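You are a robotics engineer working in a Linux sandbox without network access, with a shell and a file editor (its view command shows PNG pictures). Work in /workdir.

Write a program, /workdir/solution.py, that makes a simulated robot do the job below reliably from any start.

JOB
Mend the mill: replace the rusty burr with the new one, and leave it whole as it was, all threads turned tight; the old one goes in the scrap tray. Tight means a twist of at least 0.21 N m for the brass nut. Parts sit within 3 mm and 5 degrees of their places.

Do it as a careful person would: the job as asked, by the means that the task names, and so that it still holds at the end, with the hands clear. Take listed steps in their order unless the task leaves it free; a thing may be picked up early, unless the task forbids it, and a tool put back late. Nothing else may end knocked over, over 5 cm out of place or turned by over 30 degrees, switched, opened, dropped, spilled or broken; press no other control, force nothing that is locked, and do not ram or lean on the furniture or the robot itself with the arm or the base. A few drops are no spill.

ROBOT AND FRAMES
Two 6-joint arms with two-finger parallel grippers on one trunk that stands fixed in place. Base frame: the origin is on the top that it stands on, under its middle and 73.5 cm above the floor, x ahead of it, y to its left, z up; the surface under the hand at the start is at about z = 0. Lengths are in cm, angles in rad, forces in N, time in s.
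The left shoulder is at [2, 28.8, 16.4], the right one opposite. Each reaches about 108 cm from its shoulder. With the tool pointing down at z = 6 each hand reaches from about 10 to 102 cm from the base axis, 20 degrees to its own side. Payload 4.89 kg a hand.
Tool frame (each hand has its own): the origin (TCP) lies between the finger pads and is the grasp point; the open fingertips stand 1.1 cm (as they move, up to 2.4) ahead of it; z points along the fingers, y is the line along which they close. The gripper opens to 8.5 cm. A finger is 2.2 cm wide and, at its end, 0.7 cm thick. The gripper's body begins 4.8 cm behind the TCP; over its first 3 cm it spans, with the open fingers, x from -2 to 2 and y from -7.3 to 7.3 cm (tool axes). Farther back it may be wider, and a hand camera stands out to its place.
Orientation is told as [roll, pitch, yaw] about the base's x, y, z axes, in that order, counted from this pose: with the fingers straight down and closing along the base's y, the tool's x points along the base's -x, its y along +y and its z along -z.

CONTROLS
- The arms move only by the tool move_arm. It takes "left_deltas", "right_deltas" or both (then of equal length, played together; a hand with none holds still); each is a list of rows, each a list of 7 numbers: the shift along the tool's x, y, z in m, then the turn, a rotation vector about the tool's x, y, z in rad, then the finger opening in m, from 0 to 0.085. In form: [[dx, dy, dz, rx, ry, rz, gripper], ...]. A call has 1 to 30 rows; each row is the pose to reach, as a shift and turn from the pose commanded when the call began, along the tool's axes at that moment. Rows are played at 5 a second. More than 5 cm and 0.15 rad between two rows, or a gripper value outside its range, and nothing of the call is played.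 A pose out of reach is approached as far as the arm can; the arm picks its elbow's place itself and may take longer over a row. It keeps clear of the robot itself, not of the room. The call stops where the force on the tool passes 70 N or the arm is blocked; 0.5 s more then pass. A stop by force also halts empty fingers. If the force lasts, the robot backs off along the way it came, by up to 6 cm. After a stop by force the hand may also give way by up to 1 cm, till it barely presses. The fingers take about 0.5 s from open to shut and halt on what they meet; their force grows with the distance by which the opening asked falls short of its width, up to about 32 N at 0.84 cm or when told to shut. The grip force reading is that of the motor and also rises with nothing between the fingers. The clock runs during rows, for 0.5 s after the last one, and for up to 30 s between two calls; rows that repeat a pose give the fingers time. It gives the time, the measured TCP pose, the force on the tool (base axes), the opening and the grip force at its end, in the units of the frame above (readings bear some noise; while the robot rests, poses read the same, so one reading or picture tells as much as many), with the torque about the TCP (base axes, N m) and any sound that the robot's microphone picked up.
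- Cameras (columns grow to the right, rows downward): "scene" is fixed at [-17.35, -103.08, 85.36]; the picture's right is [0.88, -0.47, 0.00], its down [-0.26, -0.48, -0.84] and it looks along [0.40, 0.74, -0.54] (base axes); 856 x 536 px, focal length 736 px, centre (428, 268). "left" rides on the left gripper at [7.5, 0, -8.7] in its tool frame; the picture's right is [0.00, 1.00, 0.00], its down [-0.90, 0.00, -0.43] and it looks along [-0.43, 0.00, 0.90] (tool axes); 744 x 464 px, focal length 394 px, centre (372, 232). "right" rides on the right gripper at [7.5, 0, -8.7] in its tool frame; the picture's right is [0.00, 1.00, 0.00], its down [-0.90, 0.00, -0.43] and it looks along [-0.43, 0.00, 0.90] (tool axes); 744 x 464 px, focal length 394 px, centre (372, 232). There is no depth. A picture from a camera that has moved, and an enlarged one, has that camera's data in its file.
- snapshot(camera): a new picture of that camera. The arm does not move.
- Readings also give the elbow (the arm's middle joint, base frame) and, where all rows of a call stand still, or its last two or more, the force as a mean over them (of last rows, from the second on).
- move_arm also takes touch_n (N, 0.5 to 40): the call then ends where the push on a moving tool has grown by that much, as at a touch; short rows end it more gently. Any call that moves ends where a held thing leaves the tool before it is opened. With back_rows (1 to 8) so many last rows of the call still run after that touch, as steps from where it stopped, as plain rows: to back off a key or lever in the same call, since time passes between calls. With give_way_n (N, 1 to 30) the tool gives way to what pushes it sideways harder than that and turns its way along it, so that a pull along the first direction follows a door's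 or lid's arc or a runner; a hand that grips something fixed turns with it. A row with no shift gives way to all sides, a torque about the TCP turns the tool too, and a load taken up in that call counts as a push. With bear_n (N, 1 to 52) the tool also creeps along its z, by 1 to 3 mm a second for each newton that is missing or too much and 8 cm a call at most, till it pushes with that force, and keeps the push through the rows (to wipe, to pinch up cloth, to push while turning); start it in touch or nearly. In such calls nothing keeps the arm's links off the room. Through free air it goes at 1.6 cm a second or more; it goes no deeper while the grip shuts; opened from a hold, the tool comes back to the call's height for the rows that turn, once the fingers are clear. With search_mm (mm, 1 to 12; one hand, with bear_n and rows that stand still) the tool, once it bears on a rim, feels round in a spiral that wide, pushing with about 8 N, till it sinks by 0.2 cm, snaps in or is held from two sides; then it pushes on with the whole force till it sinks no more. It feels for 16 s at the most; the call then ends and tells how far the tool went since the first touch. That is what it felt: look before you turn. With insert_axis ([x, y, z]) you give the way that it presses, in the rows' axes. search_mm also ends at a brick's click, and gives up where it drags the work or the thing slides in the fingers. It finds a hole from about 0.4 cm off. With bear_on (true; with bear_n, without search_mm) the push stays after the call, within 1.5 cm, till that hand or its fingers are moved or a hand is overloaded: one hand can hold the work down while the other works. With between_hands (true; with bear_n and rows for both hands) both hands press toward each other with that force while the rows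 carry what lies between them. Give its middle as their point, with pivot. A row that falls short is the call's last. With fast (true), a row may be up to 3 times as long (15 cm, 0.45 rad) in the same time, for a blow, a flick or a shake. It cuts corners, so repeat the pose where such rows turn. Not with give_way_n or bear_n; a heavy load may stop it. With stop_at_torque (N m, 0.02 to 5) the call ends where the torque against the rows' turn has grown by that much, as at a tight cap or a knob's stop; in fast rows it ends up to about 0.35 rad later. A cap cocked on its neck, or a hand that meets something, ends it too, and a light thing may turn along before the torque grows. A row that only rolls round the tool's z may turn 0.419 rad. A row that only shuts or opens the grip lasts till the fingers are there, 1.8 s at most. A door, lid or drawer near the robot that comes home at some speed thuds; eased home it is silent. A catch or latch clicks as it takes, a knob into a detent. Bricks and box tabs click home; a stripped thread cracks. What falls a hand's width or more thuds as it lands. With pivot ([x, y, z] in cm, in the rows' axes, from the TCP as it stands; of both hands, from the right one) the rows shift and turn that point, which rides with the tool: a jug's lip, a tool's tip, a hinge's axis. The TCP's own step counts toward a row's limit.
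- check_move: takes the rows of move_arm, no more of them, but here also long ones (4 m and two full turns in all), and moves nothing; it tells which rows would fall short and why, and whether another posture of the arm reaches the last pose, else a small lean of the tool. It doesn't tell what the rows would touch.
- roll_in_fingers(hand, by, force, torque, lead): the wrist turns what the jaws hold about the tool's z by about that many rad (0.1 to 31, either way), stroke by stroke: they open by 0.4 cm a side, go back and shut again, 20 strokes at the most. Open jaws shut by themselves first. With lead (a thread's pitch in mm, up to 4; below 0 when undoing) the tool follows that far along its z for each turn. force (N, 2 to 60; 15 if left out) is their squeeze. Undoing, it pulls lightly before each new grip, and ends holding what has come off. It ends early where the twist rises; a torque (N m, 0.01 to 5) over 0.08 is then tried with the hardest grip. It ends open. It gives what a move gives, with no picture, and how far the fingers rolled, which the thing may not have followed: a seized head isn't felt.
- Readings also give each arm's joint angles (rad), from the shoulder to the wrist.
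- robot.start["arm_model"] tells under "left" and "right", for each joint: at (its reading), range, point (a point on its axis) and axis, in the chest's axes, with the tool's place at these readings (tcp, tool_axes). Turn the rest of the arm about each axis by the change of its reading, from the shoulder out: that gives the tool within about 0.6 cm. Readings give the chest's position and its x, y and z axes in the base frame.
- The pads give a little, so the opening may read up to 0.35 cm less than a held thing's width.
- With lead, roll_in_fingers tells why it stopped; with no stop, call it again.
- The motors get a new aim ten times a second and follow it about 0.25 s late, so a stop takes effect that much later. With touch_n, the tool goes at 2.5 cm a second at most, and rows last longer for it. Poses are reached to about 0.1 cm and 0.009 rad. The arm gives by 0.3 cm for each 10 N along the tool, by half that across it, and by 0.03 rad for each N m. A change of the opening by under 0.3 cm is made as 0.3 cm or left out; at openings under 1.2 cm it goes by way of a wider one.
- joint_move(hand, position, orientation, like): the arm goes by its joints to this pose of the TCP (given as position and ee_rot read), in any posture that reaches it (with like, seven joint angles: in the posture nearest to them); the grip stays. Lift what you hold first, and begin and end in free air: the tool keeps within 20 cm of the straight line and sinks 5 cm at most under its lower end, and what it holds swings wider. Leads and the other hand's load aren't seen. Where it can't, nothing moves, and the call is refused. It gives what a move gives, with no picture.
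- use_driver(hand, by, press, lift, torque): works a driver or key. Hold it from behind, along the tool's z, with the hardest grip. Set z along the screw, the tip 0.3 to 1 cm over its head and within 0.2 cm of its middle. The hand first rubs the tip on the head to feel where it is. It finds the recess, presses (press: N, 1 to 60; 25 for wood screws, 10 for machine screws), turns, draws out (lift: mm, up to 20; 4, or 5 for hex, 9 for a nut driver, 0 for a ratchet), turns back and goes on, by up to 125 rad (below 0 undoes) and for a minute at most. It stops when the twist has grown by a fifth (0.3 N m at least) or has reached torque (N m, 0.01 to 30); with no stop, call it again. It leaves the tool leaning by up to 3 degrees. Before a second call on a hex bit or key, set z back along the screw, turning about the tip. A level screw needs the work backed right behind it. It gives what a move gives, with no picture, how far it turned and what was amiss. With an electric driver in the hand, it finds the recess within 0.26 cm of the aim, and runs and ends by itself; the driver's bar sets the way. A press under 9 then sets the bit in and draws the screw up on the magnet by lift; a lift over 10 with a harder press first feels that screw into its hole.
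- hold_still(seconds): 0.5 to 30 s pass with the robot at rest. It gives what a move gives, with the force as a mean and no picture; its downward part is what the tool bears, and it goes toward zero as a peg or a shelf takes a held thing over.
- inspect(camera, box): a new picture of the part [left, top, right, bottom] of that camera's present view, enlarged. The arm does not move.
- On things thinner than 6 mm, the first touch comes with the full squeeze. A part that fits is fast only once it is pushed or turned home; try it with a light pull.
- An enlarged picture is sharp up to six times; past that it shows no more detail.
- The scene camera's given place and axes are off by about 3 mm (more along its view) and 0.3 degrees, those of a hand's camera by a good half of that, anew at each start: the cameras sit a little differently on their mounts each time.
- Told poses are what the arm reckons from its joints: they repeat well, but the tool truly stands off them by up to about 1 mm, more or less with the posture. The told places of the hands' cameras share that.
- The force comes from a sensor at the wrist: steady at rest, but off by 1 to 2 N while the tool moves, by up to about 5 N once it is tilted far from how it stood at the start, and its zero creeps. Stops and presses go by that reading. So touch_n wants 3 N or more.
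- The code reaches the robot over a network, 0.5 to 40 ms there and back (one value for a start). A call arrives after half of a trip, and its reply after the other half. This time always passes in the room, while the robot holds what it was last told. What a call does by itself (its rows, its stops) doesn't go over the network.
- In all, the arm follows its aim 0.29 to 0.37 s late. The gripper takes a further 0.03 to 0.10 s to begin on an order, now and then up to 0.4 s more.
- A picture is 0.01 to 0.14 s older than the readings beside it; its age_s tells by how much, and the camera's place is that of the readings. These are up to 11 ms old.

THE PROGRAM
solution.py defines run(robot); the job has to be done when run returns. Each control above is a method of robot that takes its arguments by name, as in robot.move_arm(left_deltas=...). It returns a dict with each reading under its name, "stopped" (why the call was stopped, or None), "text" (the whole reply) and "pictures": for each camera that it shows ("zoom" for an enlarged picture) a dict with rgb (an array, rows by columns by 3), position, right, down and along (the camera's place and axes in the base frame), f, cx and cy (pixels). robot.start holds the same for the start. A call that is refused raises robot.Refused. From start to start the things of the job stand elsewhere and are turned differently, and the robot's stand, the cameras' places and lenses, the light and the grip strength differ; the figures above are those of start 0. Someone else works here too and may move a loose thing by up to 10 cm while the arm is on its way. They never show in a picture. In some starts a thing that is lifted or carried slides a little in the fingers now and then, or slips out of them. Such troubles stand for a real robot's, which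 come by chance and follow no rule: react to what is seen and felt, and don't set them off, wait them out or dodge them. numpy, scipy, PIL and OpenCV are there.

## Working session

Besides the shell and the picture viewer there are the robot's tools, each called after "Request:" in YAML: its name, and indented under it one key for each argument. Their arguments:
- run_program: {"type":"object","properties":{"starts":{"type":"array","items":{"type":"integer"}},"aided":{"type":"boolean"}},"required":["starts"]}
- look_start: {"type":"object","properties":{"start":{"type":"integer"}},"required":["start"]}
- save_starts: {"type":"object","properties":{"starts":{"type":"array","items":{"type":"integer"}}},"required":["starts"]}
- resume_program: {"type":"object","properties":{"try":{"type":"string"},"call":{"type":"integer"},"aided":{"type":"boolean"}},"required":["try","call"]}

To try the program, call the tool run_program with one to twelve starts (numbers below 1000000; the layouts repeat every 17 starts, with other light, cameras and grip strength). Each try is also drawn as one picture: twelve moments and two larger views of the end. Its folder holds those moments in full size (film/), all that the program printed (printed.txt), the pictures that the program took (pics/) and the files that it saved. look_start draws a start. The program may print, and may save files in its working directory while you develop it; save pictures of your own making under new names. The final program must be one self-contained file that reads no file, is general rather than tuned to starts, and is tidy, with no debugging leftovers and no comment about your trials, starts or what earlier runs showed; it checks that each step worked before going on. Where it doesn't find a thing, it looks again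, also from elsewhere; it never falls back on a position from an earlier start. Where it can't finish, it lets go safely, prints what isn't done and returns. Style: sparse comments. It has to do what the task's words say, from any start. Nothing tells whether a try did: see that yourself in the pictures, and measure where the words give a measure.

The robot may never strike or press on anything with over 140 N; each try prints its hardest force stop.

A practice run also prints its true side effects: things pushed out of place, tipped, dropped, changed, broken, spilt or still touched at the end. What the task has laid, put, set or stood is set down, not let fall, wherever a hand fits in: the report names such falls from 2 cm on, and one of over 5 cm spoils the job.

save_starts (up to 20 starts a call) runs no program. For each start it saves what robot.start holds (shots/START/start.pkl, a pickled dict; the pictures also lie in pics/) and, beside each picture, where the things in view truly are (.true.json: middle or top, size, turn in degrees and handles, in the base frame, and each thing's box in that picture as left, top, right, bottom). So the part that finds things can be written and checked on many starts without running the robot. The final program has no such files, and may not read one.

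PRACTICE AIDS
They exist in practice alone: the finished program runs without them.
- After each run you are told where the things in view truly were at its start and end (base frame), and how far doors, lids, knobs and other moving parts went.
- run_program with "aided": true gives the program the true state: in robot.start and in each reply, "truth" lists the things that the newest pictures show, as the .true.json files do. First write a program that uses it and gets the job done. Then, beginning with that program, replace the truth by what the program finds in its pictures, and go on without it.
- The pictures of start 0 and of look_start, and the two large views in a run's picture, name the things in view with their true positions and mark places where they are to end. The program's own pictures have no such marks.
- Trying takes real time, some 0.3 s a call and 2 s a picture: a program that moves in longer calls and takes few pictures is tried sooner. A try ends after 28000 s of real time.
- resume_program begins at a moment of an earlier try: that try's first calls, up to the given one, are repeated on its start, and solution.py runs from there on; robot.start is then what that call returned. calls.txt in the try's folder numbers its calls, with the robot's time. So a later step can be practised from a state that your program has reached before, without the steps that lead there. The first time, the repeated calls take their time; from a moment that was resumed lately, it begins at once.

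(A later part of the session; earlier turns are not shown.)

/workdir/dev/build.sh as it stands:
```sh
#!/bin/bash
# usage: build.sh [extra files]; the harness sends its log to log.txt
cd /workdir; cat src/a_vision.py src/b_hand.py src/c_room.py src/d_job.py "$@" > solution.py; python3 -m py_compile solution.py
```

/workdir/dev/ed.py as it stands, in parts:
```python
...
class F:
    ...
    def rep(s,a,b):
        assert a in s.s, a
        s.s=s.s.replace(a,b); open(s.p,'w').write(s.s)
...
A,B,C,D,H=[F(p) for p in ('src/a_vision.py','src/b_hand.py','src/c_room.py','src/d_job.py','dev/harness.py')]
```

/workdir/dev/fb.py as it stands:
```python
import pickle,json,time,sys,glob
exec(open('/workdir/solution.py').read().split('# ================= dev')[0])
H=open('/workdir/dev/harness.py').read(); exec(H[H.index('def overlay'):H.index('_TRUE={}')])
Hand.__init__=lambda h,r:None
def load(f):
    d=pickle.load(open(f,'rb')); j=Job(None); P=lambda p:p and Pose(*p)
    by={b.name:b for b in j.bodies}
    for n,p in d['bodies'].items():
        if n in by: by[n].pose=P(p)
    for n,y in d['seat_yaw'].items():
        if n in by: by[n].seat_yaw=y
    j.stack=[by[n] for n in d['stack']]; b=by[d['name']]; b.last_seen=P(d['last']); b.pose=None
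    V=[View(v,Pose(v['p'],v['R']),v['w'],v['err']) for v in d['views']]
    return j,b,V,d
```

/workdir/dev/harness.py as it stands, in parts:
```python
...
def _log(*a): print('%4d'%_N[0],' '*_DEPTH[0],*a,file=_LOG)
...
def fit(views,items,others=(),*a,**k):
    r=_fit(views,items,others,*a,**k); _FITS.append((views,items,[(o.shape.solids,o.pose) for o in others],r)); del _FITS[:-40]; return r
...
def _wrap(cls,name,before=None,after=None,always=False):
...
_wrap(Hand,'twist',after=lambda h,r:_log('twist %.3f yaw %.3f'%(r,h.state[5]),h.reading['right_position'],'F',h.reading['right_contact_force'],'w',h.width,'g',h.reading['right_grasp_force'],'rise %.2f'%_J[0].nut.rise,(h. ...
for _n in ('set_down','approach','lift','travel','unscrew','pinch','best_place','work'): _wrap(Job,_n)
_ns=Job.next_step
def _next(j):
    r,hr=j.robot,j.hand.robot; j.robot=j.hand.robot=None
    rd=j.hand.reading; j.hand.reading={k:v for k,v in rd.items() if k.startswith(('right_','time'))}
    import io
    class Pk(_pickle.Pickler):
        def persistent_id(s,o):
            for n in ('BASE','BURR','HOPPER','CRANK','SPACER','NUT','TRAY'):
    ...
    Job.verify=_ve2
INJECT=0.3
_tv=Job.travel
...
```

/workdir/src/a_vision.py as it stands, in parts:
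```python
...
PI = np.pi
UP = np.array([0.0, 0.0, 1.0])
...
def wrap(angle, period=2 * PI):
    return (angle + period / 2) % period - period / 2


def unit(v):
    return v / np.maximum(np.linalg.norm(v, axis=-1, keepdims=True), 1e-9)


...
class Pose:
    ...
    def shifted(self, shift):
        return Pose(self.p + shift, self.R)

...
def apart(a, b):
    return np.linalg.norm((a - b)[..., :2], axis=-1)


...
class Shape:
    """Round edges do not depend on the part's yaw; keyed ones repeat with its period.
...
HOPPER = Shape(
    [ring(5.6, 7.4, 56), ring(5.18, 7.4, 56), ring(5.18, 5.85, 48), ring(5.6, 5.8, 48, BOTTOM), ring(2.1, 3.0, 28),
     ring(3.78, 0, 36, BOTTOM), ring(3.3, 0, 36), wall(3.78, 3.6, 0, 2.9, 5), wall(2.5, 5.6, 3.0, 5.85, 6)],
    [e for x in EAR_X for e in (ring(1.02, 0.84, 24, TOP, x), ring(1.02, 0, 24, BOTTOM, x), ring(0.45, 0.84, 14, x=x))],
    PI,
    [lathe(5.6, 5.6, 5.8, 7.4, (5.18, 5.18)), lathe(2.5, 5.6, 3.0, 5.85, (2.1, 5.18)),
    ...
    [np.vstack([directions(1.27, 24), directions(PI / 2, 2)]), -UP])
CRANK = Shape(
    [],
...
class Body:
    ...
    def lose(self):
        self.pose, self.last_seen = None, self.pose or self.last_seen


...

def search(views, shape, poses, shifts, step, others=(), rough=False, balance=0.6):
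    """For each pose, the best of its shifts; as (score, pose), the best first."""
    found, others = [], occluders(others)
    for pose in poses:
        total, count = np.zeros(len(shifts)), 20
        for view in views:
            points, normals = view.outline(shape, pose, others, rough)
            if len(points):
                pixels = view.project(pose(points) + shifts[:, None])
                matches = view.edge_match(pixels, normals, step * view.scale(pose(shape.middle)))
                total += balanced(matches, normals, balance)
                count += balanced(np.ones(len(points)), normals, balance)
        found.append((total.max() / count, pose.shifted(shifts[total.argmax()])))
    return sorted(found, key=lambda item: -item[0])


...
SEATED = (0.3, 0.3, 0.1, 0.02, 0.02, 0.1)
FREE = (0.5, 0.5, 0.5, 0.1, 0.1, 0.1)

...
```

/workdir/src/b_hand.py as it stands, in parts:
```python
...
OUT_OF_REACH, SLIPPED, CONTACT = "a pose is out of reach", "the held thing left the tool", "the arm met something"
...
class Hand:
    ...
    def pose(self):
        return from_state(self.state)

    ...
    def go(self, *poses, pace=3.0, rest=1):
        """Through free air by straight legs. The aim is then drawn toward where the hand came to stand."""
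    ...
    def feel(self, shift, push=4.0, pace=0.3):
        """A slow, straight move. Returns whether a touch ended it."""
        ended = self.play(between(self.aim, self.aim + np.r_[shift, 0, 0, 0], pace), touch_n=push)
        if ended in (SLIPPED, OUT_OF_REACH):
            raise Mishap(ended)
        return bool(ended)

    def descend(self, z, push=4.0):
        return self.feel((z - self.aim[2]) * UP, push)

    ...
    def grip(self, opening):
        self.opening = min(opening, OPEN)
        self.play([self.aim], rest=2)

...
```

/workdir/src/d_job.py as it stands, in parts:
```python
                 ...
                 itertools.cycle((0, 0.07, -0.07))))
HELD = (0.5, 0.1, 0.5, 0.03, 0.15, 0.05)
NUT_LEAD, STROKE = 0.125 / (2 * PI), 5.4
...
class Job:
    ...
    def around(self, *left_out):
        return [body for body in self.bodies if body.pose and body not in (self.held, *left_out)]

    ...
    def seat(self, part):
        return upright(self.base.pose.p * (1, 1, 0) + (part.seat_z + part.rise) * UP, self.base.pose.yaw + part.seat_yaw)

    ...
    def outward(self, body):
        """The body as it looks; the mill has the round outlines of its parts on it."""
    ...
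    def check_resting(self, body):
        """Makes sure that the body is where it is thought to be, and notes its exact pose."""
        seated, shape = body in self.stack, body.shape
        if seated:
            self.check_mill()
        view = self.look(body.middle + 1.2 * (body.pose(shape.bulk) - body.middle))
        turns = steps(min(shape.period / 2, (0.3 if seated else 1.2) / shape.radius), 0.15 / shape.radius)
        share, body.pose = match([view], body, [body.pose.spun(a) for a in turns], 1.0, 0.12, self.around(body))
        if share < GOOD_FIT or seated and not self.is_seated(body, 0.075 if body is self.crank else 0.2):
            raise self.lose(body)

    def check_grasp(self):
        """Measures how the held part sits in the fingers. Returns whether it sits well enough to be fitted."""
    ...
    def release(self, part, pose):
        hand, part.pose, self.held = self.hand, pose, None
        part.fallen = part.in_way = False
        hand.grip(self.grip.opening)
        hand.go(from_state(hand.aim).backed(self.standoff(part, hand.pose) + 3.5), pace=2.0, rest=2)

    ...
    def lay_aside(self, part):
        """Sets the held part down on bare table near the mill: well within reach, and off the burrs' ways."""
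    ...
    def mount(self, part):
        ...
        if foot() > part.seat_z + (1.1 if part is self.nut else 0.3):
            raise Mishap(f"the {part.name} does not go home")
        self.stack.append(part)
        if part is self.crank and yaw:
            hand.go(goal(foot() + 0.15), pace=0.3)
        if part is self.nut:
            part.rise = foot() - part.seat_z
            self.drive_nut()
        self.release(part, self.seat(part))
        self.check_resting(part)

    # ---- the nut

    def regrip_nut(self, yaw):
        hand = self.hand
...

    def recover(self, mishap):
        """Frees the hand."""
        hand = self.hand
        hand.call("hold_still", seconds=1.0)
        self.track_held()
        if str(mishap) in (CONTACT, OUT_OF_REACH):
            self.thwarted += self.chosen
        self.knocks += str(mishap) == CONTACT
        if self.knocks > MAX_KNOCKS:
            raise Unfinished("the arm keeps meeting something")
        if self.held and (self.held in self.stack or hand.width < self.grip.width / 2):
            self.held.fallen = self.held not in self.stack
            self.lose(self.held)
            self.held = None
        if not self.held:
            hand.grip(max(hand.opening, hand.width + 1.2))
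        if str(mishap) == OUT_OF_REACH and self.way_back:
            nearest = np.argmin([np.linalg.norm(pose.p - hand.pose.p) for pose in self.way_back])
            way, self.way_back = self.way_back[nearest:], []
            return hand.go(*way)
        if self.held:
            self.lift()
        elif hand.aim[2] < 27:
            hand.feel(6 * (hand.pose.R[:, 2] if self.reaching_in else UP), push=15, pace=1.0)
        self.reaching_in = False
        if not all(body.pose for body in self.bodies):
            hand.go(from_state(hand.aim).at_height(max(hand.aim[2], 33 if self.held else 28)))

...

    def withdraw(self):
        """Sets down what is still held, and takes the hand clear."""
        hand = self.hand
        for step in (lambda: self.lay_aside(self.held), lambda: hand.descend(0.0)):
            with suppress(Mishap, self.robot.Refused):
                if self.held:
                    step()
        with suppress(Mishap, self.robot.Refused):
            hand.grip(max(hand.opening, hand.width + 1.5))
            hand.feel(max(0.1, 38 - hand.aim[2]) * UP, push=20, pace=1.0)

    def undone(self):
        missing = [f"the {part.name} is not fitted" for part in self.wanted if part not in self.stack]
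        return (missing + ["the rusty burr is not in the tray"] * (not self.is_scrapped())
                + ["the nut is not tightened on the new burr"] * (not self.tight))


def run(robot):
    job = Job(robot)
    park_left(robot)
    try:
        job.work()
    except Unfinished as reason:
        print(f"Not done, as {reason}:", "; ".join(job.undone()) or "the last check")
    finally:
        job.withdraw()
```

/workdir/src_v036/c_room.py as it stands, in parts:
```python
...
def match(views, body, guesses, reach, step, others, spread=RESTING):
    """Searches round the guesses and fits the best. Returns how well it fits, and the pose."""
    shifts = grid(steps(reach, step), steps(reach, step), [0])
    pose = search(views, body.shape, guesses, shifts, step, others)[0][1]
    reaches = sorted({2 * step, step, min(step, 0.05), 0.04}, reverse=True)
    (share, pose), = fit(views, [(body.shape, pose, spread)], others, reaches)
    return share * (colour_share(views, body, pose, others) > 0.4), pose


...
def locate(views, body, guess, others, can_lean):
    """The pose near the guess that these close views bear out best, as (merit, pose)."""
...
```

```bash
cd /workdir; cat dev/ed.py; cat > /tmp/e1.py <<'E'
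exec(open('dev/ed.py').read())
A.rep('''CRANK = Shape(''','''EARS = Shape([], [HOPPER.edges[HOPPER.keyed]], PI, HOPPER.solids, [HOPPER.patch])
CRANK = Shape(''')
A.rep('''def search(views, shape, poses, shifts, step, others=(), rough=False, balance=0.6):
    """For each pose, the best of its shifts; as (score, pose), the best first."""''',
'''def search(views, shape, poses, shifts, step, others=(), rough=False, balance=0.6, par=None):
    """For each pose, the best of its shifts; as (score, pose), the best first.

    The score is the edges' mean match or, with a par, their summed lead over it: hidden edges then gain nothing.
    """''')
A.rep('''        found.append((total.max() / count, pose.shifted(shifts[total.argmax()])))''',
'''        score = total.max() - par * count if par else total.max() / count
        found.append((score, pose.shifted(shifts[total.argmax()])))''')
C.rep('''    pose = search(views, body.shape, guesses, shifts, step, others)[0][1]
''','''    pose = search(views, body.shape, guesses, shifts, step, others, par=0.2)[0][1]
''')
D.rep('''        """Makes sure that the body is where it is thought to be, and notes its exact pose."""''',
'''        """Makes sure that the body is where it is thought to be, and notes its exact pose. Returns the view."""''')
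D.rep('''0.075 if body is self.crank else 0.2):
            raise self.lose(body)
''','''0.075 if body is self.crank else 0.2):
            raise self.lose(body)
        return view
''')
D.rep('''        self.release(part, self.seat(part))
        self.check_resting(part)

    # ---- the nut''','''        self.release(part, self.seat(part))
        view = self.check_resting(part)
        if part is self.hopper and fit([view], [(EARS, part.pose, FIXED)], self.around(part), [0.05])[0][0] < 0.28:
            raise self.lose(part)

    # ---- the nut''')
A.rep('''FREE = (0.5''','''FIXED = (0.02, 0.02, 0.02, 0.002, 0.002, 0.005)
FREE = (0.5''')
D.rep('''        if str(mishap) == OUT_OF_REACH and self.way_back:
            nearest = np.argmin([np.linalg.norm(pose.p - hand.pose.p) for pose in self.way_back])
            way, self.way_back = self.way_back[nearest:], []
            return hand.go(*way)
''','''        if str(mishap) == OUT_OF_REACH:
            return self.back_off()
''')
D.rep('''    def recover(self, mishap):''','''    def back_off(self):
        """Leaves the edge of the arm's reach: the way it came, else toward the middle of its field."""
        hand, way, self.way_back = self.hand, self.way_back, []
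        if way:
            hand.go(*way[np.argmin([np.linalg.norm(pose.p - hand.pose.p) for pose in way]):])
        else:
            hand.feel(5 * unit(FIELD_MIDDLE - hand.aim[:3]), push=10, pace=1.0)

    def recover(self, mishap):''')
D.rep('''HELD = (''','''FIELD_MIDDLE = np.array([42, -10, 36])
HELD = (''')
D.rep('''    def withdraw(self):
        """Sets down what is still held, and takes the hand clear."""
        hand = self.hand
        for step in (lambda: self.lay_aside(self.held), lambda: hand.descend(0.0)):
            with suppress(Mishap, self.robot.Refused):
                if self.held:
                    step()
        with suppress(Mishap, self.robot.Refused):
            hand.grip(max(hand.opening, hand.width + 1.5))
            hand.feel(max(0.1, 38 - hand.aim[2]) * UP, push=20, pace=1.0)
''','''    def withdraw(self):
        """Sets down what is still held, and takes the hand clear."""
        hand = self.hand
        for step in (lambda: self.lay_aside(self.held), lambda: hand.descend(0.0)):
            with suppress(Exception):
                if self.held:
                    step()
        for _ in range(3):
            with suppress(Mishap, self.robot.Refused):
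                hand.grip(max(hand.opening, hand.width + 1.5))
                return hand.feel(max(0.1, 38 - hand.aim[2]) * UP, push=20, pace=1.0)
            with suppress(Mishap, self.robot.Refused):
                self.back_off()
''')
D.rep('''    except Unfinished as reason:
        print(f"Not done, as {reason}:", "; ".join(job.undone()) or "the last check")
    finally:
        job.withdraw()''','''    except Exception as reason:
        print(f"Not done ({reason}):", "; ".join(job.undone()) or "the last check")
    job.withdraw()''')
H.rep("for _n in ('set_down','approach','lift','travel','unscrew','pinch','best_place','work'): _wrap(Job,_n)",
"""for _n in ('set_down','approach','lift','travel','unscrew','pinch','best_place','work'): _wrap(Job,_n)
_wk=Job.work
def _work(j):
    try: return _wk(j)
    except Unfinished: raise
    except Exception: _log('CRASH',_tb.format_exc()[-900:].replace('\\n',' / ')); raise
Job.work=_work""")
H.rep("INJECT=0.3","INJECT=0.0")
E
python3 /tmp/e1.py; dev/build.sh dev/harness.py; cat > dev/t26.py <<'E'
exec(open('dev/fb.py').read())
for f in sorted(glob.glob('runs/0[23]*/close_*.pkl')):
    d=pickle.load(open(f,'rb'))
    if d['name'] not in sys.argv[1:] or not d['truth'] or d['truth']['tilt']>5 or len(d['views'])<2: continue
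    j,b,V,d=load(f); o=j.around(b); t=d['truth']; s=j.outward(b)
    m,p=locate(V,s,Pose(*d['guess']),o,isinstance(b,Part))
    print(f[5:-4],d['name'],'m%.2f'%m,'d%.2f'%apart(p(b.shape.middle)[:2],np.array(t['centre'][:2])),'yaw err %.1f'%np.degrees(wrap(p.yaw-np.radians(t['yaw']),b.shape.period or 1e-9)),flush=True)
E
(timeout 550 python3 dev/t26.py hopper > /tmp/o1.txt &) ; timeout 550 python3 dev/t26.py "new burr" crank mill "scrap tray" > /tmp/o2.txt; cat /tmp/o1.txt; awk '{e=$NF<0?-$NF:$NF; if(e>2.5) print}' /tmp/o2.txt; wc -l /tmp/o2.txt
```

```text
import sys
class F:
    def __init__(s,p): s.p='/workdir/'+p; s.s=open(s.p).read()
    def rep(s,a,b):
        assert a in s.s, a
        s.s=s.s.replace(a,b); open(s.p,'w').write(s.s)
    def between(s,a,b,new):
        i=s.s.index(a); k=s.s.index(b,i); s.s=s.s[:i]+new+s.s[k:]; open(s.p,'w').write(s.s)
A,B,C,D,H=[F(p) for p in ('src/a_vision.py','src/b_hand.py','src/c_room.py','src/d_job.py','dev/harness.py')]
023_start0/close_229 hopper m0.86 d0.22 yaw err 1.1
023_start12/close_232 hopper m0.88 d0.18 yaw err 0.1
023_start3/close_253 hopper m0.87 d0.09 yaw err 0.3
024_start3/close_331 hopper m0.87 d0.09 yaw err 0.2
024_start5/close_295 hopper m0.87 d0.05 yaw err -0.2
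025_start27/close_188 hopper m0.85 d0.14 yaw err 0.1
025_start27/close_211 hopper m0.11 d45.16 yaw err 11.6
025_start27/close_253 hopper m0.87 d0.14 yaw err -0.3
025_start27/close_262 hopper m0.00 d24.08 yaw err -15.1
025_start27/close_271 hopper m0.00 d25.70 yaw err -40.9
025_start27/close_286 hopper m0.87 d0.13 yaw err -0.1
025_start27/close_302 hopper m0.00 d30.92 yaw err 10.6
025_start29/close_429 hopper m0.97 d0.06 yaw err -0.1
025_start29/close_965 hopper m0.97 d0.13 yaw err 0.1
025_start29/close_995 hopper m0.97 d0.13 yaw err -0.2
025_start32/close_193 hopper m0.95 d0.09 yaw err 0.8
026_start35/close_205 hopper m0.00 d74.92 yaw err -32.4
026_start35/close_214 hopper m0.00 d75.09 yaw err -53.0
026_start39/close_282 hopper m0.96 d0.15 yaw err -0.3
026_start42/close_177 hopper m0.86 d0.09 yaw err -0.1
026_start42/close_212 hopper m0.96 d0.11 yaw err 0.6
028_start37/close_191 hopper m0.87 d0.06 yaw err -0.1
028_start42/close_176 hopper m0.86 d0.13 yaw err 0.6
028_start42/close_213 hopper m0.93 d0.07 yaw err 0.9
028_start49/close_176 hopper m0.85 d0.06 yaw err -0.6
034_start69/close_160 hopper m0.94 d0.09 yaw err 0.3
034_start73/close_248 hopper m0.97 d0.11 yaw err -0.2
035_start75/close_160 hopper m0.84 d0.11 yaw err 0.2
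035_start75/close_195 hopper m0.94 d0.08 yaw err 0.1
035_start82/close_340 hopper m0.96 d0.04 yaw err -0.5
035_start83/close_198 hopper m0.87 d0.09 yaw err -0.2
035_start85/close_204 hopper m0.95 d0.09 yaw err -0.4
035_start85/close_345 hopper m0.92 d0.07 yaw err -0.6
036_start89/close_179 hopper m0.93 d0.07 yaw err -0.6
036_start91/close_504 hopper m0.95 d0.06 yaw err 0.1
036_start92/close_320 hopper m0.97 d0.15 yaw err -0.3
036_start92/close_454 hopper m0.96 d0.07 yaw err 0.5
025_start29/close_340 scrap tray m0.00 d0.10 yaw err -2.6
026_start42/close_261 new burr m0.15 d49.03 yaw err 2.7
026_start42/close_280 new burr m0.27 d45.13 yaw err 26.4
026_start42/close_289 new burr m0.19 d31.03 yaw err 18.0
026_start42/close_307 new burr m0.20 d28.66 yaw err 10.1
026_start42/close_316 new burr m0.17 d33.57 yaw err -38.8
028_start34/close_331 crank m0.26 d39.22 yaw err 80.5
028_start34/close_340 crank m0.24 d36.43 yaw err 75.7
028_start34/close_365 crank m0.30 d37.17 yaw err -75.0
028_start34/close_374 crank m0.32 d39.60 yaw err -118.9
028_start34/close_389 crank m0.27 d46.85 yaw err -38.0
028_start34/close_398 crank m0.27 d47.17 yaw err -41.3
22 /tmp/o2.txt
```

Request:
run_program:
  starts: [87,93,94,95,96,97,98,99,100,101,102,103]
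  aided: true

```text
start 87: the program ran to its end; ended at 682 s after 411 calls; force stops 0; side effects: none; picture: runs/039_start87/film.png
truly, at the start (base frame, cm): mill base middle [26.5, 6.7, 10.3], turned -91.0 degrees; new burr middle [44.4, -12.2, 4.9], turned 110.0 degrees; mill hopper middle [26.5, 6.7, 12.2], turned -91.0 degrees; mill crank middle [26.4, 1.9, 18.9], turned -91.0 degrees; spacer middle [26.5, 6.7, 18.8], turned -91.0 degrees; brass nut middle [26.5, 6.7, 20.1], turned -91.0 degrees; rusty burr middle [26.5, 6.7, 13.4], turned -91.0 degrees; mill scrap top [46.6, -33.0, 0.4], turned -105.0 degrees; leaflet middle [68.5, 2.4, 13.3], turned -92.0 degrees; scrap tray middle [46.6, -33.0, 1.4], turned -105.0 degrees
truly, at the end (base frame, cm): mill base middle [26.5, 6.7, 10.3], turned -91.0 degrees; new burr middle [26.5, 6.7, 13.4], turned 89.0 degrees; mill hopper middle [26.5, 6.7, 12.2], turned -90.0 degrees; mill crank middle [26.4, 1.9, 18.9], turned -91.0 degrees; spacer middle [26.5, 6.7, 18.8], turned -73.0 degrees; brass nut middle [26.5, 6.7, 20.1], turned -108.0 degrees; rusty burr middle [46.6, -33.1, 5.3], turned -153.0 degrees; mill scrap top [46.6, -33.0, 0.4], turned -105.0 degrees

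start 93: the program ran to its end; ended at 704 s after 441 calls; force stops 0; side effects: none; picture: runs/039_start93/film.png
truly, at the start (base frame, cm): mill base middle [32.1, 11.9, 10.3], turned -102.0 degrees; new burr middle [20.9, -10.6, 4.9], turned -37.0 degrees; mill hopper middle [32.1, 11.9, 12.2], turned -102.0 degrees; mill crank middle [31.1, 7.2, 18.9], turned -103.0 degrees; spacer middle [32.1, 11.9, 18.8], turned -102.0 degrees; brass nut middle [32.1, 11.9, 20.1], turned -102.0 degrees; rusty burr middle [32.1, 11.9, 13.4], turned -102.0 degrees; mill scrap top [35.3, -12.2, 0.4], turned 70.0 degrees; leaflet middle [61.6, -3.1, 13.3], turned -87.0 degrees; scrap tray middle [35.3, -12.2, 1.4], turned 70.0 degrees
truly, at the end (base frame, cm): mill base middle [32.1, 11.9, 10.3], turned -102.0 degrees; new burr middle [32.2, 12.0, 13.4], turned -14.0 degrees; mill hopper middle [32.2, 12.0, 12.2], turned -103.0 degrees; mill crank middle [31.0, 7.3, 18.9], turned -104.0 degrees; spacer middle [32.1, 12.0, 18.8], turned -65.0 degrees; brass nut middle [32.1, 11.9, 20.1], turned -166.0 degrees; rusty burr middle [35.3, -12.1, 5.3], turned -64.0 degrees; mill scrap top [35.3, -12.2, 0.4], turned 70.0 degrees; scrap tray middle [35.3, -12.2, 1.4], turned 70.0 degrees; leaflet middle [61.6, -3.1, 13.3], turned -87.0 degrees

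start 94: the program ran to its end; ended at 660 s after 407 calls; force stops 0; side effects: none; picture: runs/039_start94/film.png
truly, at the start (base frame, cm): mill base middle [27.2, 0.5, 10.3], turned -93.0 degrees; new burr middle [34.7, -22.8, 4.9], turned -56.0 degrees; mill hopper middle [27.3, 0.5, 12.2], turned -93.0 degrees; mill crank middle [27.0, -4.3, 18.9], turned -93.0 degrees; spacer middle [27.3, 0.5, 18.8], turned -93.0 degrees; brass nut middle [27.3, 0.5, 20.1], turned -93.0 degrees; rusty burr middle [27.3, 0.5, 13.4], turned -93.0 degrees; mill scrap top [50.7, -1.3, 0.4], turned -151.0 degrees
truly, at the end (base frame, cm): mill base middle [27.2, 0.5, 10.3], turned -93.0 degrees; new burr middle [27.3, 0.6, 13.4], turned -3.0 degrees; mill hopper middle [27.3, 0.5, 12.2], turned -93.0 degrees; mill crank middle [27.0, -4.2, 18.9], turned -94.0 degrees; spacer middle [27.3, 0.5, 18.8], turned -103.0 degrees; brass nut middle [27.3, 0.5, 20.1], turned -128.0 degrees; rusty burr middle [50.8, -1.3, 5.3], turned -107.0 degrees; mill scrap top [50.7, -1.3, 0.4], turned -151.0 degrees

start 95: the program ran to its end; ended at 865 s after 541 calls; force stops 0; side effects: none; picture: runs/039_start95/film.png
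truly, at the start (base frame, cm): mill base middle [20.5, 11.2, 10.3], turned -149.0 degrees; new burr middle [44.8, 2.0, 4.9], turned 57.0 degrees; mill hopper middle [20.5, 11.2, 12.2], turned -149.0 degrees; mill crank middle [16.4, 8.7, 18.9], turned -149.0 degrees; spacer middle [20.5, 11.2, 18.8], turned -149.0 degrees; brass nut middle [20.5, 11.2, 20.1], turned -149.0 degrees; rusty burr middle [20.5, 11.2, 13.4], turned -149.0 degrees; mill scrap top [37.8, -20.1, 0.4], turned -156.0 degrees; scrap tray middle [37.8, -20.1, 1.4], turned -156.0 degrees; leaflet middle [62.7, 20.0, 13.3], turned -90.0 degrees
truly, at the end (base frame, cm): mill base middle [20.5, 11.2, 10.3], turned -149.0 degrees; new burr middle [20.5, 11.2, 13.4], turned 30.0 degrees; mill hopper middle [20.5, 11.2, 12.2], turned -150.0 degrees; mill crank middle [16.4, 8.8, 18.9], turned -150.0 degrees; spacer middle [20.6, 11.2, 18.8], turned -176.0 degrees; brass nut middle [20.5, 11.2, 20.1], turned 101.0 degrees; rusty burr middle [37.8, -20.0, 5.3], turned 159.0 degrees; mill scrap top [37.8, -20.1, 0.4], turned -156.0 degrees

start 96: the program ran to its end; ended at 634 s after 383 calls; force stops 0; side effects: none; picture: runs/039_start96/film.png
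truly, at the start (base frame, cm): mill base middle [41.9, 12.0, 10.3], turned -133.0 degrees; new burr middle [37.9, -25.9, 4.9], turned 30.0 degrees; mill hopper middle [41.9, 12.0, 12.2], turned -133.0 degrees; mill crank middle [38.6, 8.5, 18.9], turned -134.0 degrees; spacer middle [41.9, 12.0, 18.8], turned -133.0 degrees; brass nut middle [41.9, 12.0, 20.1], turned -133.0 degrees; rusty burr middle [41.9, 12.0, 13.4], turned -133.0 degrees; mill scrap top [44.3, -9.3, 0.4], turned -61.0 degrees; leaflet middle [66.9, 10.8, 13.3], turned -86.0 degrees; scrap tray middle [44.3, -9.3, 1.4], turned -61.0 degrees
truly, at the end (base frame, cm): mill base middle [41.9, 12.0, 10.3], turned -133.0 degrees; new burr middle [41.9, 12.1, 13.4], turned 47.0 degrees; mill hopper middle [41.9, 12.1, 12.2], turned -133.0 degrees; mill crank middle [38.6, 8.6, 18.9], turned -134.0 degrees; spacer middle [41.9, 12.1, 18.8], turned -88.0 degrees; brass nut middle [41.9, 12.0, 20.1], turned -131.0 degrees; rusty burr middle [44.3, -9.2, 5.3], turned -106.0 degrees; mill scrap top [44.3, -9.3, 0.4], turned -61.0 degrees; scrap tray middle [44.3, -9.3, 1.4], turned -61.0 degrees; leaflet middle [66.9, 10.8, 13.3], turned -86.0 degrees

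start 97: the program ran to its end; ended at 631 s after 380 calls; force stops 0; side effects: none; picture: runs/039_start97/film.png
truly, at the start (base frame, cm): mill base middle [38.3, -1.7, 10.3], turned -85.0 degrees; new burr middle [39.0, 21.0, 4.9], turned -50.0 degrees; mill hopper middle [38.4, -1.7, 12.2], turned -85.0 degrees; mill crank middle [38.8, -6.4, 18.9], turned -85.0 degrees; spacer middle [38.4, -1.7, 18.8], turned -85.0 degrees; brass nut middle [38.4, -1.7, 20.1], turned -85.0 degrees; rusty burr middle [38.4, -1.7, 13.4], turned -85.0 degrees; mill scrap top [49.8, -23.3, 0.4], turned -52.0 degrees; leaflet middle [63.8, 12.8, 13.3], turned -94.0 degrees; scrap tray middle [49.8, -23.3, 1.4], turned -52.0 degrees
truly, at the end (base frame, cm): mill base middle [38.3, -1.7, 10.3], turned -85.0 degrees; new burr middle [38.4, -1.6, 13.4], turned -86.0 degrees; mill hopper middle [38.4, -1.6, 12.2], turned -85.0 degrees; mill crank middle [38.7, -6.4, 18.9], turned -86.0 degrees; spacer middle [38.4, -1.6, 18.8], turned -131.0 degrees; brass nut middle [38.4, -1.7, 20.1], turned -127.0 degrees; rusty burr middle [49.6, -23.4, 5.3], turned -97.0 degrees; mill scrap top [49.8, -23.3, 0.4], turned -52.0 degrees; scrap tray middle [49.8, -23.3, 1.4], turned -52.0 degrees

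start 98: the program ran to its end; ended at 716 s after 438 calls; force stops 0; side effects: none; picture: runs/039_start98/film.png
truly, at the start (base frame, cm): mill base middle [36.7, 14.4, 10.3], turned -25.0 degrees; new burr middle [20.6, -4.8, 4.9], turned -133.0 degrees; mill hopper middle [36.7, 14.4, 12.2], turned -25.0 degrees; mill crank middle [41.0, 12.4, 18.9], turned -25.0 degrees; spacer middle [36.7, 14.4, 18.8], turned -25.0 degrees; brass nut middle [36.7, 14.5, 20.1], turned -25.0 degrees; rusty burr middle [36.7, 14.4, 13.4], turned -25.0 degrees; mill scrap top [34.8, -7.2, 0.4], turned 180.0 degrees; leaflet middle [66.1, 3.4, 13.3], turned -84.0 degrees
truly, at the end (base frame, cm): mill base middle [36.7, 14.4, 10.3], turned -25.0 degrees; new burr middle [36.7, 14.4, 13.4], turned -116.0 degrees; mill hopper middle [36.7, 14.4, 12.2], turned -25.0 degrees; mill crank middle [41.0, 12.4, 18.9], turned -26.0 degrees; spacer middle [36.6, 14.5, 18.8], turned 22.0 degrees; brass nut middle [36.7, 14.5, 20.1], turned -111.0 degrees; rusty burr middle [34.8, -7.2, 5.3], turned -45.0 degrees; mill scrap top [34.8, -7.2, 0.4], turned 180.0 degrees; scrap tray middle [34.8, -7.2, 1.4], turned 180.0 degrees; leaflet middle [66.1, 3.4, 13.3], turned -84.0 degrees

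start 99: the program ran to its end; ended at 820 s after 516 calls; force stops 0; side effects: none; picture: runs/039_start99/film.png
truly, at the start (base frame, cm): mill base middle [41.0, 21.6, 10.3], turned -151.0 degrees; new burr middle [40.3, -5.7, 4.9], turned 13.0 degrees; mill hopper middle [41.1, 21.6, 12.2], turned -151.0 degrees; mill crank middle [36.9, 19.2, 18.9], turned -151.0 degrees; spacer middle [41.1, 21.6, 18.8], turned -151.0 degrees; brass nut middle [41.1, 21.6, 20.1], turned -151.0 degrees; rusty burr middle [41.1, 21.6, 13.4], turned -151.0 degrees; mill scrap top [43.6, -19.2, 0.4], turned -71.0 degrees
truly, at the end (base frame, cm): mill base middle [41.0, 21.6, 10.3], turned -151.0 degrees; new burr middle [41.1, 21.5, 13.4], turned 29.0 degrees; mill hopper middle [41.1, 21.5, 12.2], turned -151.0 degrees; mill crank middle [36.9, 19.2, 18.9], turned -152.0 degrees; spacer middle [41.1, 21.5, 18.8], turned -152.0 degrees; brass nut middle [41.1, 21.5, 20.1], turned 168.0 degrees; rusty burr middle [43.6, -19.2, 5.3], turned -116.0 degrees; mill scrap top [43.6, -19.2, 0.4], turned -71.0 degrees

start 100: the program ran to its end; ended at 780 s after 495 calls; force stops 0; side effects: none; picture: runs/039_start100/film.png
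truly, at the start (base frame, cm): mill base middle [35.9, 12.6, 10.3], turned -138.0 degrees; new burr middle [15.7, -5.3, 4.9], turned -15.0 degrees; mill hopper middle [35.9, 12.6, 12.2], turned -138.0 degrees; mill crank middle [32.4, 9.4, 18.9], turned -139.0 degrees; spacer middle [35.9, 12.6, 18.8], turned -138.0 degrees; brass nut middle [35.9, 12.6, 20.1], turned -138.0 degrees; rusty burr middle [35.9, 12.6, 13.4], turned -138.0 degrees; mill scrap top [30.9, -19.6, 0.4], turned -114.0 degrees; leaflet middle [62.9, 6.0, 13.3], turned -83.0 degrees
truly, at the end (base frame, cm): mill base middle [35.9, 12.6, 10.3], turned -139.0 degrees; new burr middle [35.9, 12.6, 13.4], turned -48.0 degrees; mill hopper middle [35.9, 12.6, 12.2], turned -139.0 degrees; mill crank middle [32.3, 9.5, 18.9], turned -139.0 degrees; spacer middle [36.0, 12.6, 18.8], turned -139.0 degrees; brass nut middle [35.9, 12.6, 20.1], turned 63.0 degrees; rusty burr middle [31.0, -19.6, 5.3], turned -158.0 degrees; mill scrap top [30.9, -19.5, 0.4], turned -114.0 degrees; leaflet middle [62.9, 6.0, 13.3], turned -83.0 degrees; scrap tray middle [30.9, -19.5, 1.4], turned -114.0 degrees

start 101: the program ran to its end; ended at 630 s after 370 calls; force stops 0; side effects: none; picture: runs/039_start101/film.png
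truly, at the start (base frame, cm): mill base middle [33.2, 8.7, 10.3], turned -112.0 degrees; new burr middle [38.2, -11.6, 4.9], turned -48.0 degrees; mill hopper middle [33.2, 8.7, 12.2], turned -112.0 degrees; mill crank middle [31.4, 4.2, 18.9], turned -112.0 degrees; spacer middle [33.2, 8.7, 18.8], turned -112.0 degrees; brass nut middle [33.2, 8.7, 20.1], turned -112.0 degrees; rusty burr middle [33.2, 8.7, 13.4], turned -112.0 degrees; mill scrap top [18.1, -12.7, 0.4], turned 67.0 degrees; leaflet middle [67.4, -3.8, 13.3], turned -80.0 degrees
truly, at the end (base frame, cm): mill base middle [33.2, 8.7, 10.3], turned -112.0 degrees; new burr middle [33.2, 8.7, 13.4], turned -23.0 degrees; mill hopper middle [33.2, 8.7, 12.2], turned -112.0 degrees; mill crank middle [31.4, 4.3, 18.9], turned -113.0 degrees; spacer middle [33.3, 8.7, 18.8], turned -159.0 degrees; brass nut middle [33.2, 8.7, 20.1], turned -127.0 degrees; rusty burr middle [18.1, -12.8, 5.3], turned -159.0 degrees; mill scrap top [18.1, -12.7, 0.4], turned 67.0 degrees; scrap tray middle [18.1, -12.7, 1.4], turned 67.0 degrees

start 102: the program ran to its end; ended at 685 s after 406 calls; force stops 0; side effects: none; picture: runs/039_start102/film.png
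truly, at the start (base frame, cm): mill base middle [26.7, 7.1, 10.3], turned -138.0 degrees; new burr middle [41.5, -14.7, 4.9], turned 68.0 degrees; mill hopper middle [26.7, 7.1, 12.2], turned -138.0 degrees; mill crank middle [23.1, 3.9, 18.9], turned -138.0 degrees; spacer middle [26.7, 7.1, 18.8], turned -138.0 degrees; brass nut middle [26.7, 7.1, 20.1], turned -138.0 degrees; rusty burr middle [26.7, 7.1, 13.4], turned -138.0 degrees; mill scrap top [35.6, -28.1, 0.4], turned -105.0 degrees; leaflet middle [61.5, 6.7, 13.3], turned -94.0 degrees; scrap tray middle [35.6, -28.1, 1.4], turned -105.0 degrees
truly, at the end (base frame, cm): mill base middle [26.7, 7.1, 10.3], turned -138.0 degrees; new burr middle [26.7, 7.1, 13.4], turned 132.0 degrees; mill hopper middle [26.7, 7.1, 12.2], turned -138.0 degrees; mill crank middle [23.0, 4.0, 18.9], turned -140.0 degrees; spacer middle [26.8, 7.1, 18.8], turned -95.0 degrees; brass nut middle [26.7, 7.1, 20.1], turned 92.0 degrees; rusty burr middle [35.6, -28.1, 5.3], turned -150.0 degrees; mill scrap top [35.6, -28.1, 0.4], turned -105.0 degrees

start 103: the program ran to its end; ended at 673 s after 417 calls; force stops 0; side effects: none; picture: runs/039_start103/film.png
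truly, at the start (base frame, cm): mill base middle [40.4, 5.9, 10.3], turned -95.0 degrees; new burr middle [21.9, -7.7, 4.9], turned 157.0 degrees; mill hopper middle [40.4, 5.9, 12.2], turned -95.0 degrees; mill crank middle [39.9, 1.2, 18.9], turned -95.0 degrees; spacer middle [40.4, 5.9, 18.8], turned -95.0 degrees; brass nut middle [40.4, 5.9, 20.1], turned -95.0 degrees; rusty burr middle [40.4, 5.9, 13.4], turned -95.0 degrees; mill scrap top [39.3, -26.7, 0.4], turned -121.0 degrees; leaflet middle [66.2, -0.7, 13.3], turned -85.0 degrees; scrap tray middle [39.3, -26.7, 1.4], turned -121.0 degrees
truly, at the end (base frame, cm): mill base middle [40.4, 6.0, 10.3], turned -95.0 degrees; new burr middle [40.4, 6.0, 13.4], turned 175.0 degrees; mill hopper middle [40.4, 6.0, 12.2], turned -95.0 degrees; mill crank middle [39.8, 1.3, 18.9], turned -97.0 degrees; spacer middle [40.5, 6.0, 18.8], turned -53.0 degrees; brass nut middle [40.4, 6.0, 20.1], turned -136.0 degrees; rusty burr middle [39.1, -27.0, 5.3], turned -78.0 degrees; leaflet middle [66.2, -0.7, 13.3], turned -85.0 degrees; scrap tray middle [39.3, -26.7, 1.4], turned -121.0 degrees
```

```bash
cd /workdir; for r in runs/039_*; do echo "$r: $(grep -E '!!|CRASH|end;' $r/log.txt | cut -c1-110 | sed 's/Mishap//' | tr -s ' ' | tr '\n' '|') $(grep twist $r/log.txt | tail -1 | cut -c6-20) $(cat $r/printed.txt | head -2)"; done
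```

```text
runs/039_start100:  221 !! check_resting the crank is not where it was| 495 end; tight True t=780 real 976 s, cpu 58 s|  twist 0.352 ya 
runs/039_start101:  370 end; tight True t=630 real 836 s, cpu 46 s|  twist 0.367 ya 
runs/039_start102:  406 end; tight True t=685 real 892 s, cpu 46 s|  twist 0.367 ya 
runs/039_start103:  417 end; tight True t=674 real 888 s, cpu 44 s|  twist 0.333 ya 
runs/039_start87:  237 !! pinch the spacer is not where it was| 411 end; tight True t=682 real 840 s, cpu 45 s|  twist 0.372 ya 
runs/039_start93:  441 end; tight True t=704 real 942 s, cpu 46 s|  twist 0.280 ya 
runs/039_start94:  407 end; tight True t=660 real 853 s, cpu 41 s|  twist 0.342 ya 
runs/039_start95:  86 !! travel the held thing left the tool| 119 !! travel the held thing left the tool| 203 !! pinch the new burr is not where it was| 296 !! lift the held thing left the tool| 541 end; tight True t=865 real 1006 s, cpu 59 s|  twist 0.307 ya 
runs/039_start96:  383 end; tight True t=634 real 805 s, cpu 42 s|  twist 0.362 ya 
runs/039_start97:  380 end; tight True t=631 real 805 s, cpu 43 s|  twist 0.375 ya 
runs/039_start98:  438 end; tight True t=716 real 903 s, cpu 44 s|  twist 0.363 ya 
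runs/039_start99:  254 !! mount the hopper does not go home| 516 end; tight True t=820 real 1031 s, cpu 44 s|  twist 0.318 ya 
```

```bash
cd /workdir; awk '$1>=205 && $1<=310' runs/039_start99/log.txt | cut -c1-170 | head -80; awk '$1>=205 && $1<=260' runs/039_start100/log.txt | grep -v align | cut -c1-170 | head -30
```

```text
 205  stop: stopped in row 5 (right hand): TOUCH; the   [43.69, 16.77, 18.12] F [0.5, 0.6, -1.1] w 0.49
 207  align miss mm [-0.4 0.2 0.7] mrad [-3 -1 -1]
 208  stop: stopped in row 5 (right hand): TOUCH; the   [43.96, 16.89, 18.11] F [0.9, 0.9, -2.0] w 0.49
 210  align miss mm [0.0 -0.4 -0.0] mrad [2 0 -1]
 211  stop: stopped in row 5 (right hand): TOUCH; the   [43.3, 16.46, 18.11] F [1.0, 0.2, -1.7] w 0.49
 213  align miss mm [0.2 -0.2 0.3] mrad [-1 0 -1]
 214  stop: stopped in row 6 (right hand): TOUCH; the   [43.68, 16.7, 18.12] F [0.6, 0.1, -2.0] w 0.49
 216  align miss mm [-0.2 0.0 -0.5] mrad [-2 -1 -0]
 217  stop: stopped in row 5 (right hand): TOUCH; the   [44.02, 17.01, 18.1] F [0.6, 0.2, -2.2] w 0.49
 219  align miss mm [-0.4 0.2 -0.0] mrad [1 2 2]
 220  stop: stopped in row 6 (right hand): TOUCH; the   [43.18, 16.61, 17.97] F [-0.8, 1.2, -2.8] w 0.49
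 222  align miss mm [0.1 0.1 0.6] mrad [-1 -3 -3]
 223  stop: stopped in row 5 (right hand): TOUCH; the   [43.56, 16.71, 18.16] F [-0.2, 0.2, -3.5] w 0.49
 225  align miss mm [-0.1 -0.4 -0.4] mrad [2 -1 -3]
 226  stop: stopped in row 6 (right hand): TOUCH; the   [43.97, 16.86, 18.05] F [0.0, 0.4, -1.5] w 0.49
 231  align miss mm [-0.1 0.3 -0.4] mrad [1 0 -5]
 232  stop: stopped in row 5 (right hand): TOUCH; the   [43.56, 16.51, 18.05] F [0.0, -0.5, -1.6] w 0.49
 236  align miss mm [-0.0 0.4 0.7] mrad [0 4 -0]
 237  stop: stopped in row 6 (right hand): TOUCH; the   [43.78, 16.87, 18.09] F [0.5, 1.1, -0.9] w 0.43
 239  align miss mm [-0.1 0.3 -0.5] mrad [-1 2 -2]
 240  stop: stopped in row 6 (right hand): TOUCH; the   [43.92, 17.07, 18.09] F [1.2, 0.4, -2.4] w 0.43
 243  align miss mm [-0.3 -0.1 -0.0] mrad [-1 0 -1]
 244  stop: stopped in row 6 (right hand): TOUCH; the   [43.09, 16.57, 18.0] F [0.3, 0.9, -3.1] w 0.43
 246  align miss mm [-0.3 -0.2 0.3] mrad [-1 -1 -1]
 247  stop: stopped in row 6 (right hand): TOUCH; the   [43.47, 16.61, 18.04] F [0.7, 0.7, -0.9] w 0.43
 249  align miss mm [0.2 0.2 -0.4] mrad [0 0 -4]
 250  stop: stopped in row 6 (right hand): TOUCH; the   [43.98, 16.73, 18.08] F [0.4, 0.3, -2.7] w 0.43
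 252  align miss mm [0.0 0.4 -0.1] mrad [0 -3 4]
 253  stop: stopped in row 6 (right hand): TOUCH; the   [43.48, 16.38, 18.03] F [0.5, 0.5, -2.0] w 0.43
 254  !! mount Mishap the hopper does not go home
 254  == recover  t=429 
 256  == lay_aside hopper t=436 try 2
 259  hopper q0.77 [47.89 4.00 1.82] y161.2 t0.8 grasp [-0.06 5.19 -8.52] rpy[1.2 -0.5 -178.9] TRUE [47.9, 4.1] y171.0 t1 z1.7 #36
 261  stop: stopped in row 7 (right hand): TOUCH; the   [46.02, -1.04, 8.43] F [0.5, 0.4, -1.8] w 0.35
 264  hopper q0.86 [48.01 4.02 0.00] y171.0 t0.0  TRUE [48.0, 4.1] y171.0 t0 z0.0 #37
 264  == mount hopper t=447 try 2
 264  == take hopper t=447 try 2
 267  hopper q0.86 [48.04 4.01 0.00] y171.2 t0.0  TRUE [48.0, 4.1] y171.0 t0 z0.0 #38
 268  align miss mm [0.5 0.2 -0.3] mrad [-4 -2 -5]
 270  grip w 0.57 F [-1.4 -1.2  3.2]
 272  hopper q0.86 [48.08 3.98 2.97] y169.9 t0.6 grasp [-0.05 5.26 -8.32] rpy[0.7 -0.3 179.0] TRUE [48.0, 4.1] y170.0 t0 z2.9 #39
 275  mill q0.75 [41.14 21.37 0.01] y-150.9 t0.0  TRUE [41.0, 21.6] y-151.0 t0 z0.0 #40
 276  hopper q0.90 [41.11 21.27 23.38] y-154.1 t0.4 grasp [-0.07 5.19 -8.67] rpy[1.2 -0.4 175.6] TRUE [41.0, 21.4] y-154.0 t1 z23.3 #41
 277  align miss mm [-0.4 -0.6 -0.3] mrad [-0 -3 -1]
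 282  align miss mm [-0.2 0.2 -0.0] mrad [2 2 -1]
 283  stop: stopped in row 9 (right hand): TOUCH; the   [44.08, 16.9, 17.12] F [0.6, 0.6, -1.0] w 0.57
 286  mill q0.90 [41.16 21.37 0.01] y-150.6 t0.0  TRUE [41.0, 21.6] y-151.0 t0 z0.0 #42
 287  hopper q0.91 [41.17 21.38 8.50] y-152.5 t0.0  TRUE [41.1, 21.5] y-151.0 t0 z8.5 #43
 287  == mount crank t=480 
 287  == take crank t=480 
 290  crank q0.89 [28.13 -1.65 0.00] y-150.5 t0.0  TRUE [23.9, -3.9] y-151.0 t0 z0.0 #44
 291  align miss mm [-0.1 0.3 0.4] mrad [-3 -2 3]
 293  grip w 1.59 F [0.7 0.  0.6]
 295  crank q0.83 [28.12 -1.69 2.96] y-150.9 t0.7 grasp [4.16 -0.05 -2.52] rpy[-0.9 -0.1 179.6] TRUE [23.9, -3.9] y-151.0 t0 z3.0 #45
 298  mill q0.85 [41.18 21.41 0.01] y-151.1 t0.0  TRUE [41.0, 21.6] y-151.0 t0 z0.0 #46
 299  crank q0.82 [41.18 21.37 23.70] y-151.1 t0.7 grasp [4.15 -0.05 -2.52] rpy[-1.6 -0.4 179.4] TRUE [36.9, 19.1] y-151.0 t1 z23.7 #47
 300  align miss mm [0.3 -0.1 0.1] mrad [4 1 1]
 306  align miss mm [0.4 -0.1 0.0] mrad [4 -1 1]
 307  stop: stopped in row 9 (right hand): TOUCH; the   [37.41, 19.48, 19.41] F [-0.2, -0.8, 1.3] w 1.59
 310  mill q0.85 [41.16 21.43 0.01] y-151.1 t0.0  TRUE [41.0, 21.6] y-151.0 t0 z0.0 #48
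 206  mill q0.78 [35.84 12.53 0.00] y-138.3 t0.0  TRUE [35.9, 12.6] y-138.0 t0 z0.0 #34
 207  hopper q0.86 [35.93 12.51 23.63] y-138.3 t0.5 grasp [0.02 5.23 -8.49] rpy[1.0 0.1 179.1] TRUE [36.0, 12.6] y-138.0 t1 z23.5 #35
 214  stop: stopped in row 9 (right hand): TOUCH; the   [39.55, 8.58, 16.87] F [0.1, 0.0, -2.3] w 0.56
 217  mill q0.92 [35.86 12.52 0.00] y-138.1 t0.0  TRUE [35.9, 12.6] y-138.0 t0 z0.0 #36
 218  hopper q0.93 [35.85 12.53 8.50] y-138.1 t0.0  TRUE [35.9, 12.6] y-139.0 t0 z8.5 #37
 218  == mount crank t=381 
 218  == take crank t=381 
 221  crank q0.16 [48.73 -19.82 -0.00] y-139.0 t0.0  TRUE [45.4, -15.3] y174.0 t0 z0.0 #38
 221  !! check_resting Mishap the crank is not where it was
 221  == recover  t=385 
 225  == find crank t=393 
 243  guess [45.2 -15.2 2.0] t0 -> ok cpu 52
 243  crank q0.88 [49.98 -15.77 -0.00] y174.0 t0.0  TRUE [45.4, -15.3] y174.0 t0 z0.0 #39
 243  == mount crank t=420 try 2
 243  == take crank t=420 try 2
 247  crank q0.83 [50.02 -15.83 -0.00] y174.0 t0.0  TRUE [45.4, -15.3] y174.0 t0 z0.0 #40
 250  grip w 1.61 F [-0.3 -0.2  0.5]
 252  crank q0.83 [50.05 -15.90 2.96] y173.9 t0.2 grasp [4.21 -0.03 -2.53] rpy[-0.0 -0.2 179.8] TRUE [45.4, -15.4] y174.0 t0 z3.0 #41
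 255  mill q0.81 [35.85 12.57 0.00] y-138.7 t0.0  TRUE [35.9, 12.6] y-138.0 t0 z0.0 #42
 256  crank q0.87 [35.85 12.53 23.70] y-138.5 t0.9 grasp [4.21 -0.05 -2.53] rpy[-0.8 -0.3 179.4] TRUE [32.3, 9.4] y-138.0 t0 z23.7 #43
```

```bash
cd /workdir; awk '$1>=180 && $1<=204' runs/039_start99/log.txt | cut -c1-170; grep -h "grasp" runs/03[4-9]*/log.txt | grep " hopper" | python3 -c "
import sys,re,numpy as np
E=[]
for l in sys.stdin:
    m=re.search(r'q(\S+) .*\] y(\S+) t(\S+) grasp \[(.*?)\] rpy\[(.*?)\] TRUE .* y(\S+) t',l)
    if m and float(m[3])<12:
        e=(float(m[2])-float(m[6])+90)%180-90
        if abs(e)>2.5 and abs(e)<20: print(l.strip()[:150],'%.1f'%e)
        E.append(e)
print(len(E),np.percentile(np.abs(E),[50,90]))
"
```

```text
 180  align miss mm [0.3 -0.1 -0.3] mrad [-5 1 1]
 182  stop: stopped in row 13 (right hand): TOUCH; the  [41.1, 21.44, 16.81] F [0.0, 0.1, -1.1] w 3.05
 185  mill q0.82 [41.16 21.38 0.01] y-150.7 t0.0  TRUE [41.0, 21.6] y-151.0 t0 z0.0 #30
 186  new burr q0.78 [41.17 21.39 8.50] y-150.5 t0.0  TRUE [41.1, 21.5] y29.0 t0 z8.5 #31
 186  == mount hopper t=328 
 186  == take hopper t=328 
 190  hopper q0.84 [48.09 4.00 0.00] y66.8 t0.0  TRUE [48.0, 4.1] y74.0 t0 z0.0 #32
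 191  align miss mm [-0.2 0.4 -0.3] mrad [4 -2 4]
 193  grip w 0.49 F [-0.5 -0.1  2.5]
 195  hopper q0.79 [47.97 4.07 2.94] y67.7 t0.9 grasp [-0.01 5.26 -8.32] rpy[0.6 -0.1 -179.2] TRUE [48.0, 4.1] y75.0 t1 z2.8 #33
 198  mill q0.74 [41.08 21.35 0.01] y-150.9 t0.0  TRUE [41.0, 21.6] y-151.0 t0 z0.0 #34
 199  hopper q0.81 [41.21 21.37 23.66] y-151.2 t0.3 grasp [-0.01 5.23 -8.33] rpy[0.9 -0.1 -179.6] TRUE [41.1, 21.5] y-144.0 t0 z23.6 #35
 200  align miss mm [1.0 -0.1 -0.1] mrad [2 0 1]
 204  align miss mm [0.1 0.4 -0.6] mrad [-5 2 -0]
137  hopper q0.80 [38.50 16.35 23.36] y115.4 t1.2 grasp [0.01 -5.28 -8.62] rpy[1.1 0.1 -0.3] TRUE [38.6, 16.3] y-68.0 t1 z23.2 #17 3.4
455  hopper q0.87 [30.36 -19.66 1.61] y154.3 t3.5 grasp [5.18 -5.35 -6.80] rpy[19.6 38.8 -150.7] TRUE [30.2, -19.9] y167.0 t4 z1.1 #55 -12.7
315  hopper q0.39 [26.12 -11.49 2.17] y-163.6 t5.1 grasp [4.63 -5.00 -8.27] rpy[-25.0 22.7 135.7] TRUE [25.2, -12.1] y-160.0 t10 z0.0 #42 -3.6
262  hopper q0.83 [26.99 6.92 22.82] y-139.7 t2.1 grasp [-0.00 5.03 -9.33] rpy[2.7 0.2 178.3] TRUE [26.8, 7.0] y-133.0 t2 z22.6 #36 -6.7
320  hopper q0.39 [52.62 -34.13 1.26] y-142.7 t4.7 grasp [0.35 4.61 -10.23] rpy[3.9 4.7 177.8] TRUE [52.3, -34.3] y-129.0 t6 z0.9 #37 -13.7
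168  hopper q0.83 [18.03 -11.84 1.54] y117.8 t1.3 grasp [0.00 5.18 -8.81] rpy[-1.5 -0.1 -0.9] TRUE [18.0, -11.9] y-58.0 t1 z1.4 #21 -4.2
152  hopper q0.82 [43.52 1.75 23.67] y58.4 t0.8 grasp [-0.01 -5.29 -8.37] rpy[0.7 0.2 1.2] TRUE [43.6, 1.7] y-125.0 t1 z23.6 #16 3.4
155  hopper q0.79 [38.02 21.99 1.94] y57.7 t0.1 grasp [0.01 -5.28 -8.37] rpy[0.9 0.1 0.5] TRUE [38.1, 22.0] y-125.0 t0 z1.9 #17 2.7
474  hopper q0.75 [28.31 11.86 4.02] y-79.0 t1.8 grasp [-3.42 5.46 -7.97] rpy[-19.1 21.1 -45.8] TRUE [28.2, 11.8] y93.0 t2 z3.8 #47 8.0
195  hopper q0.79 [47.97 4.07 2.94] y67.7 t0.9 grasp [-0.01 5.26 -8.32] rpy[0.6 -0.1 -179.2] TRUE [48.0, 4.1] y75.0 t1 z2.8 #33 -7.3
199  hopper q0.81 [41.21 21.37 23.66] y-151.2 t0.3 grasp [-0.01 5.23 -8.33] rpy[0.9 -0.1 -179.6] TRUE [41.1, 21.5] y-144.0 t0 z23.6 #35 -7.2
259  hopper q0.77 [47.89 4.00 1.82] y161.2 t0.8 grasp [-0.06 5.19 -8.52] rpy[1.2 -0.5 -178.9] TRUE [47.9, 4.1] y171.0 t1 z1.7 #36 -9.8
190 [0.3  8.18]
```

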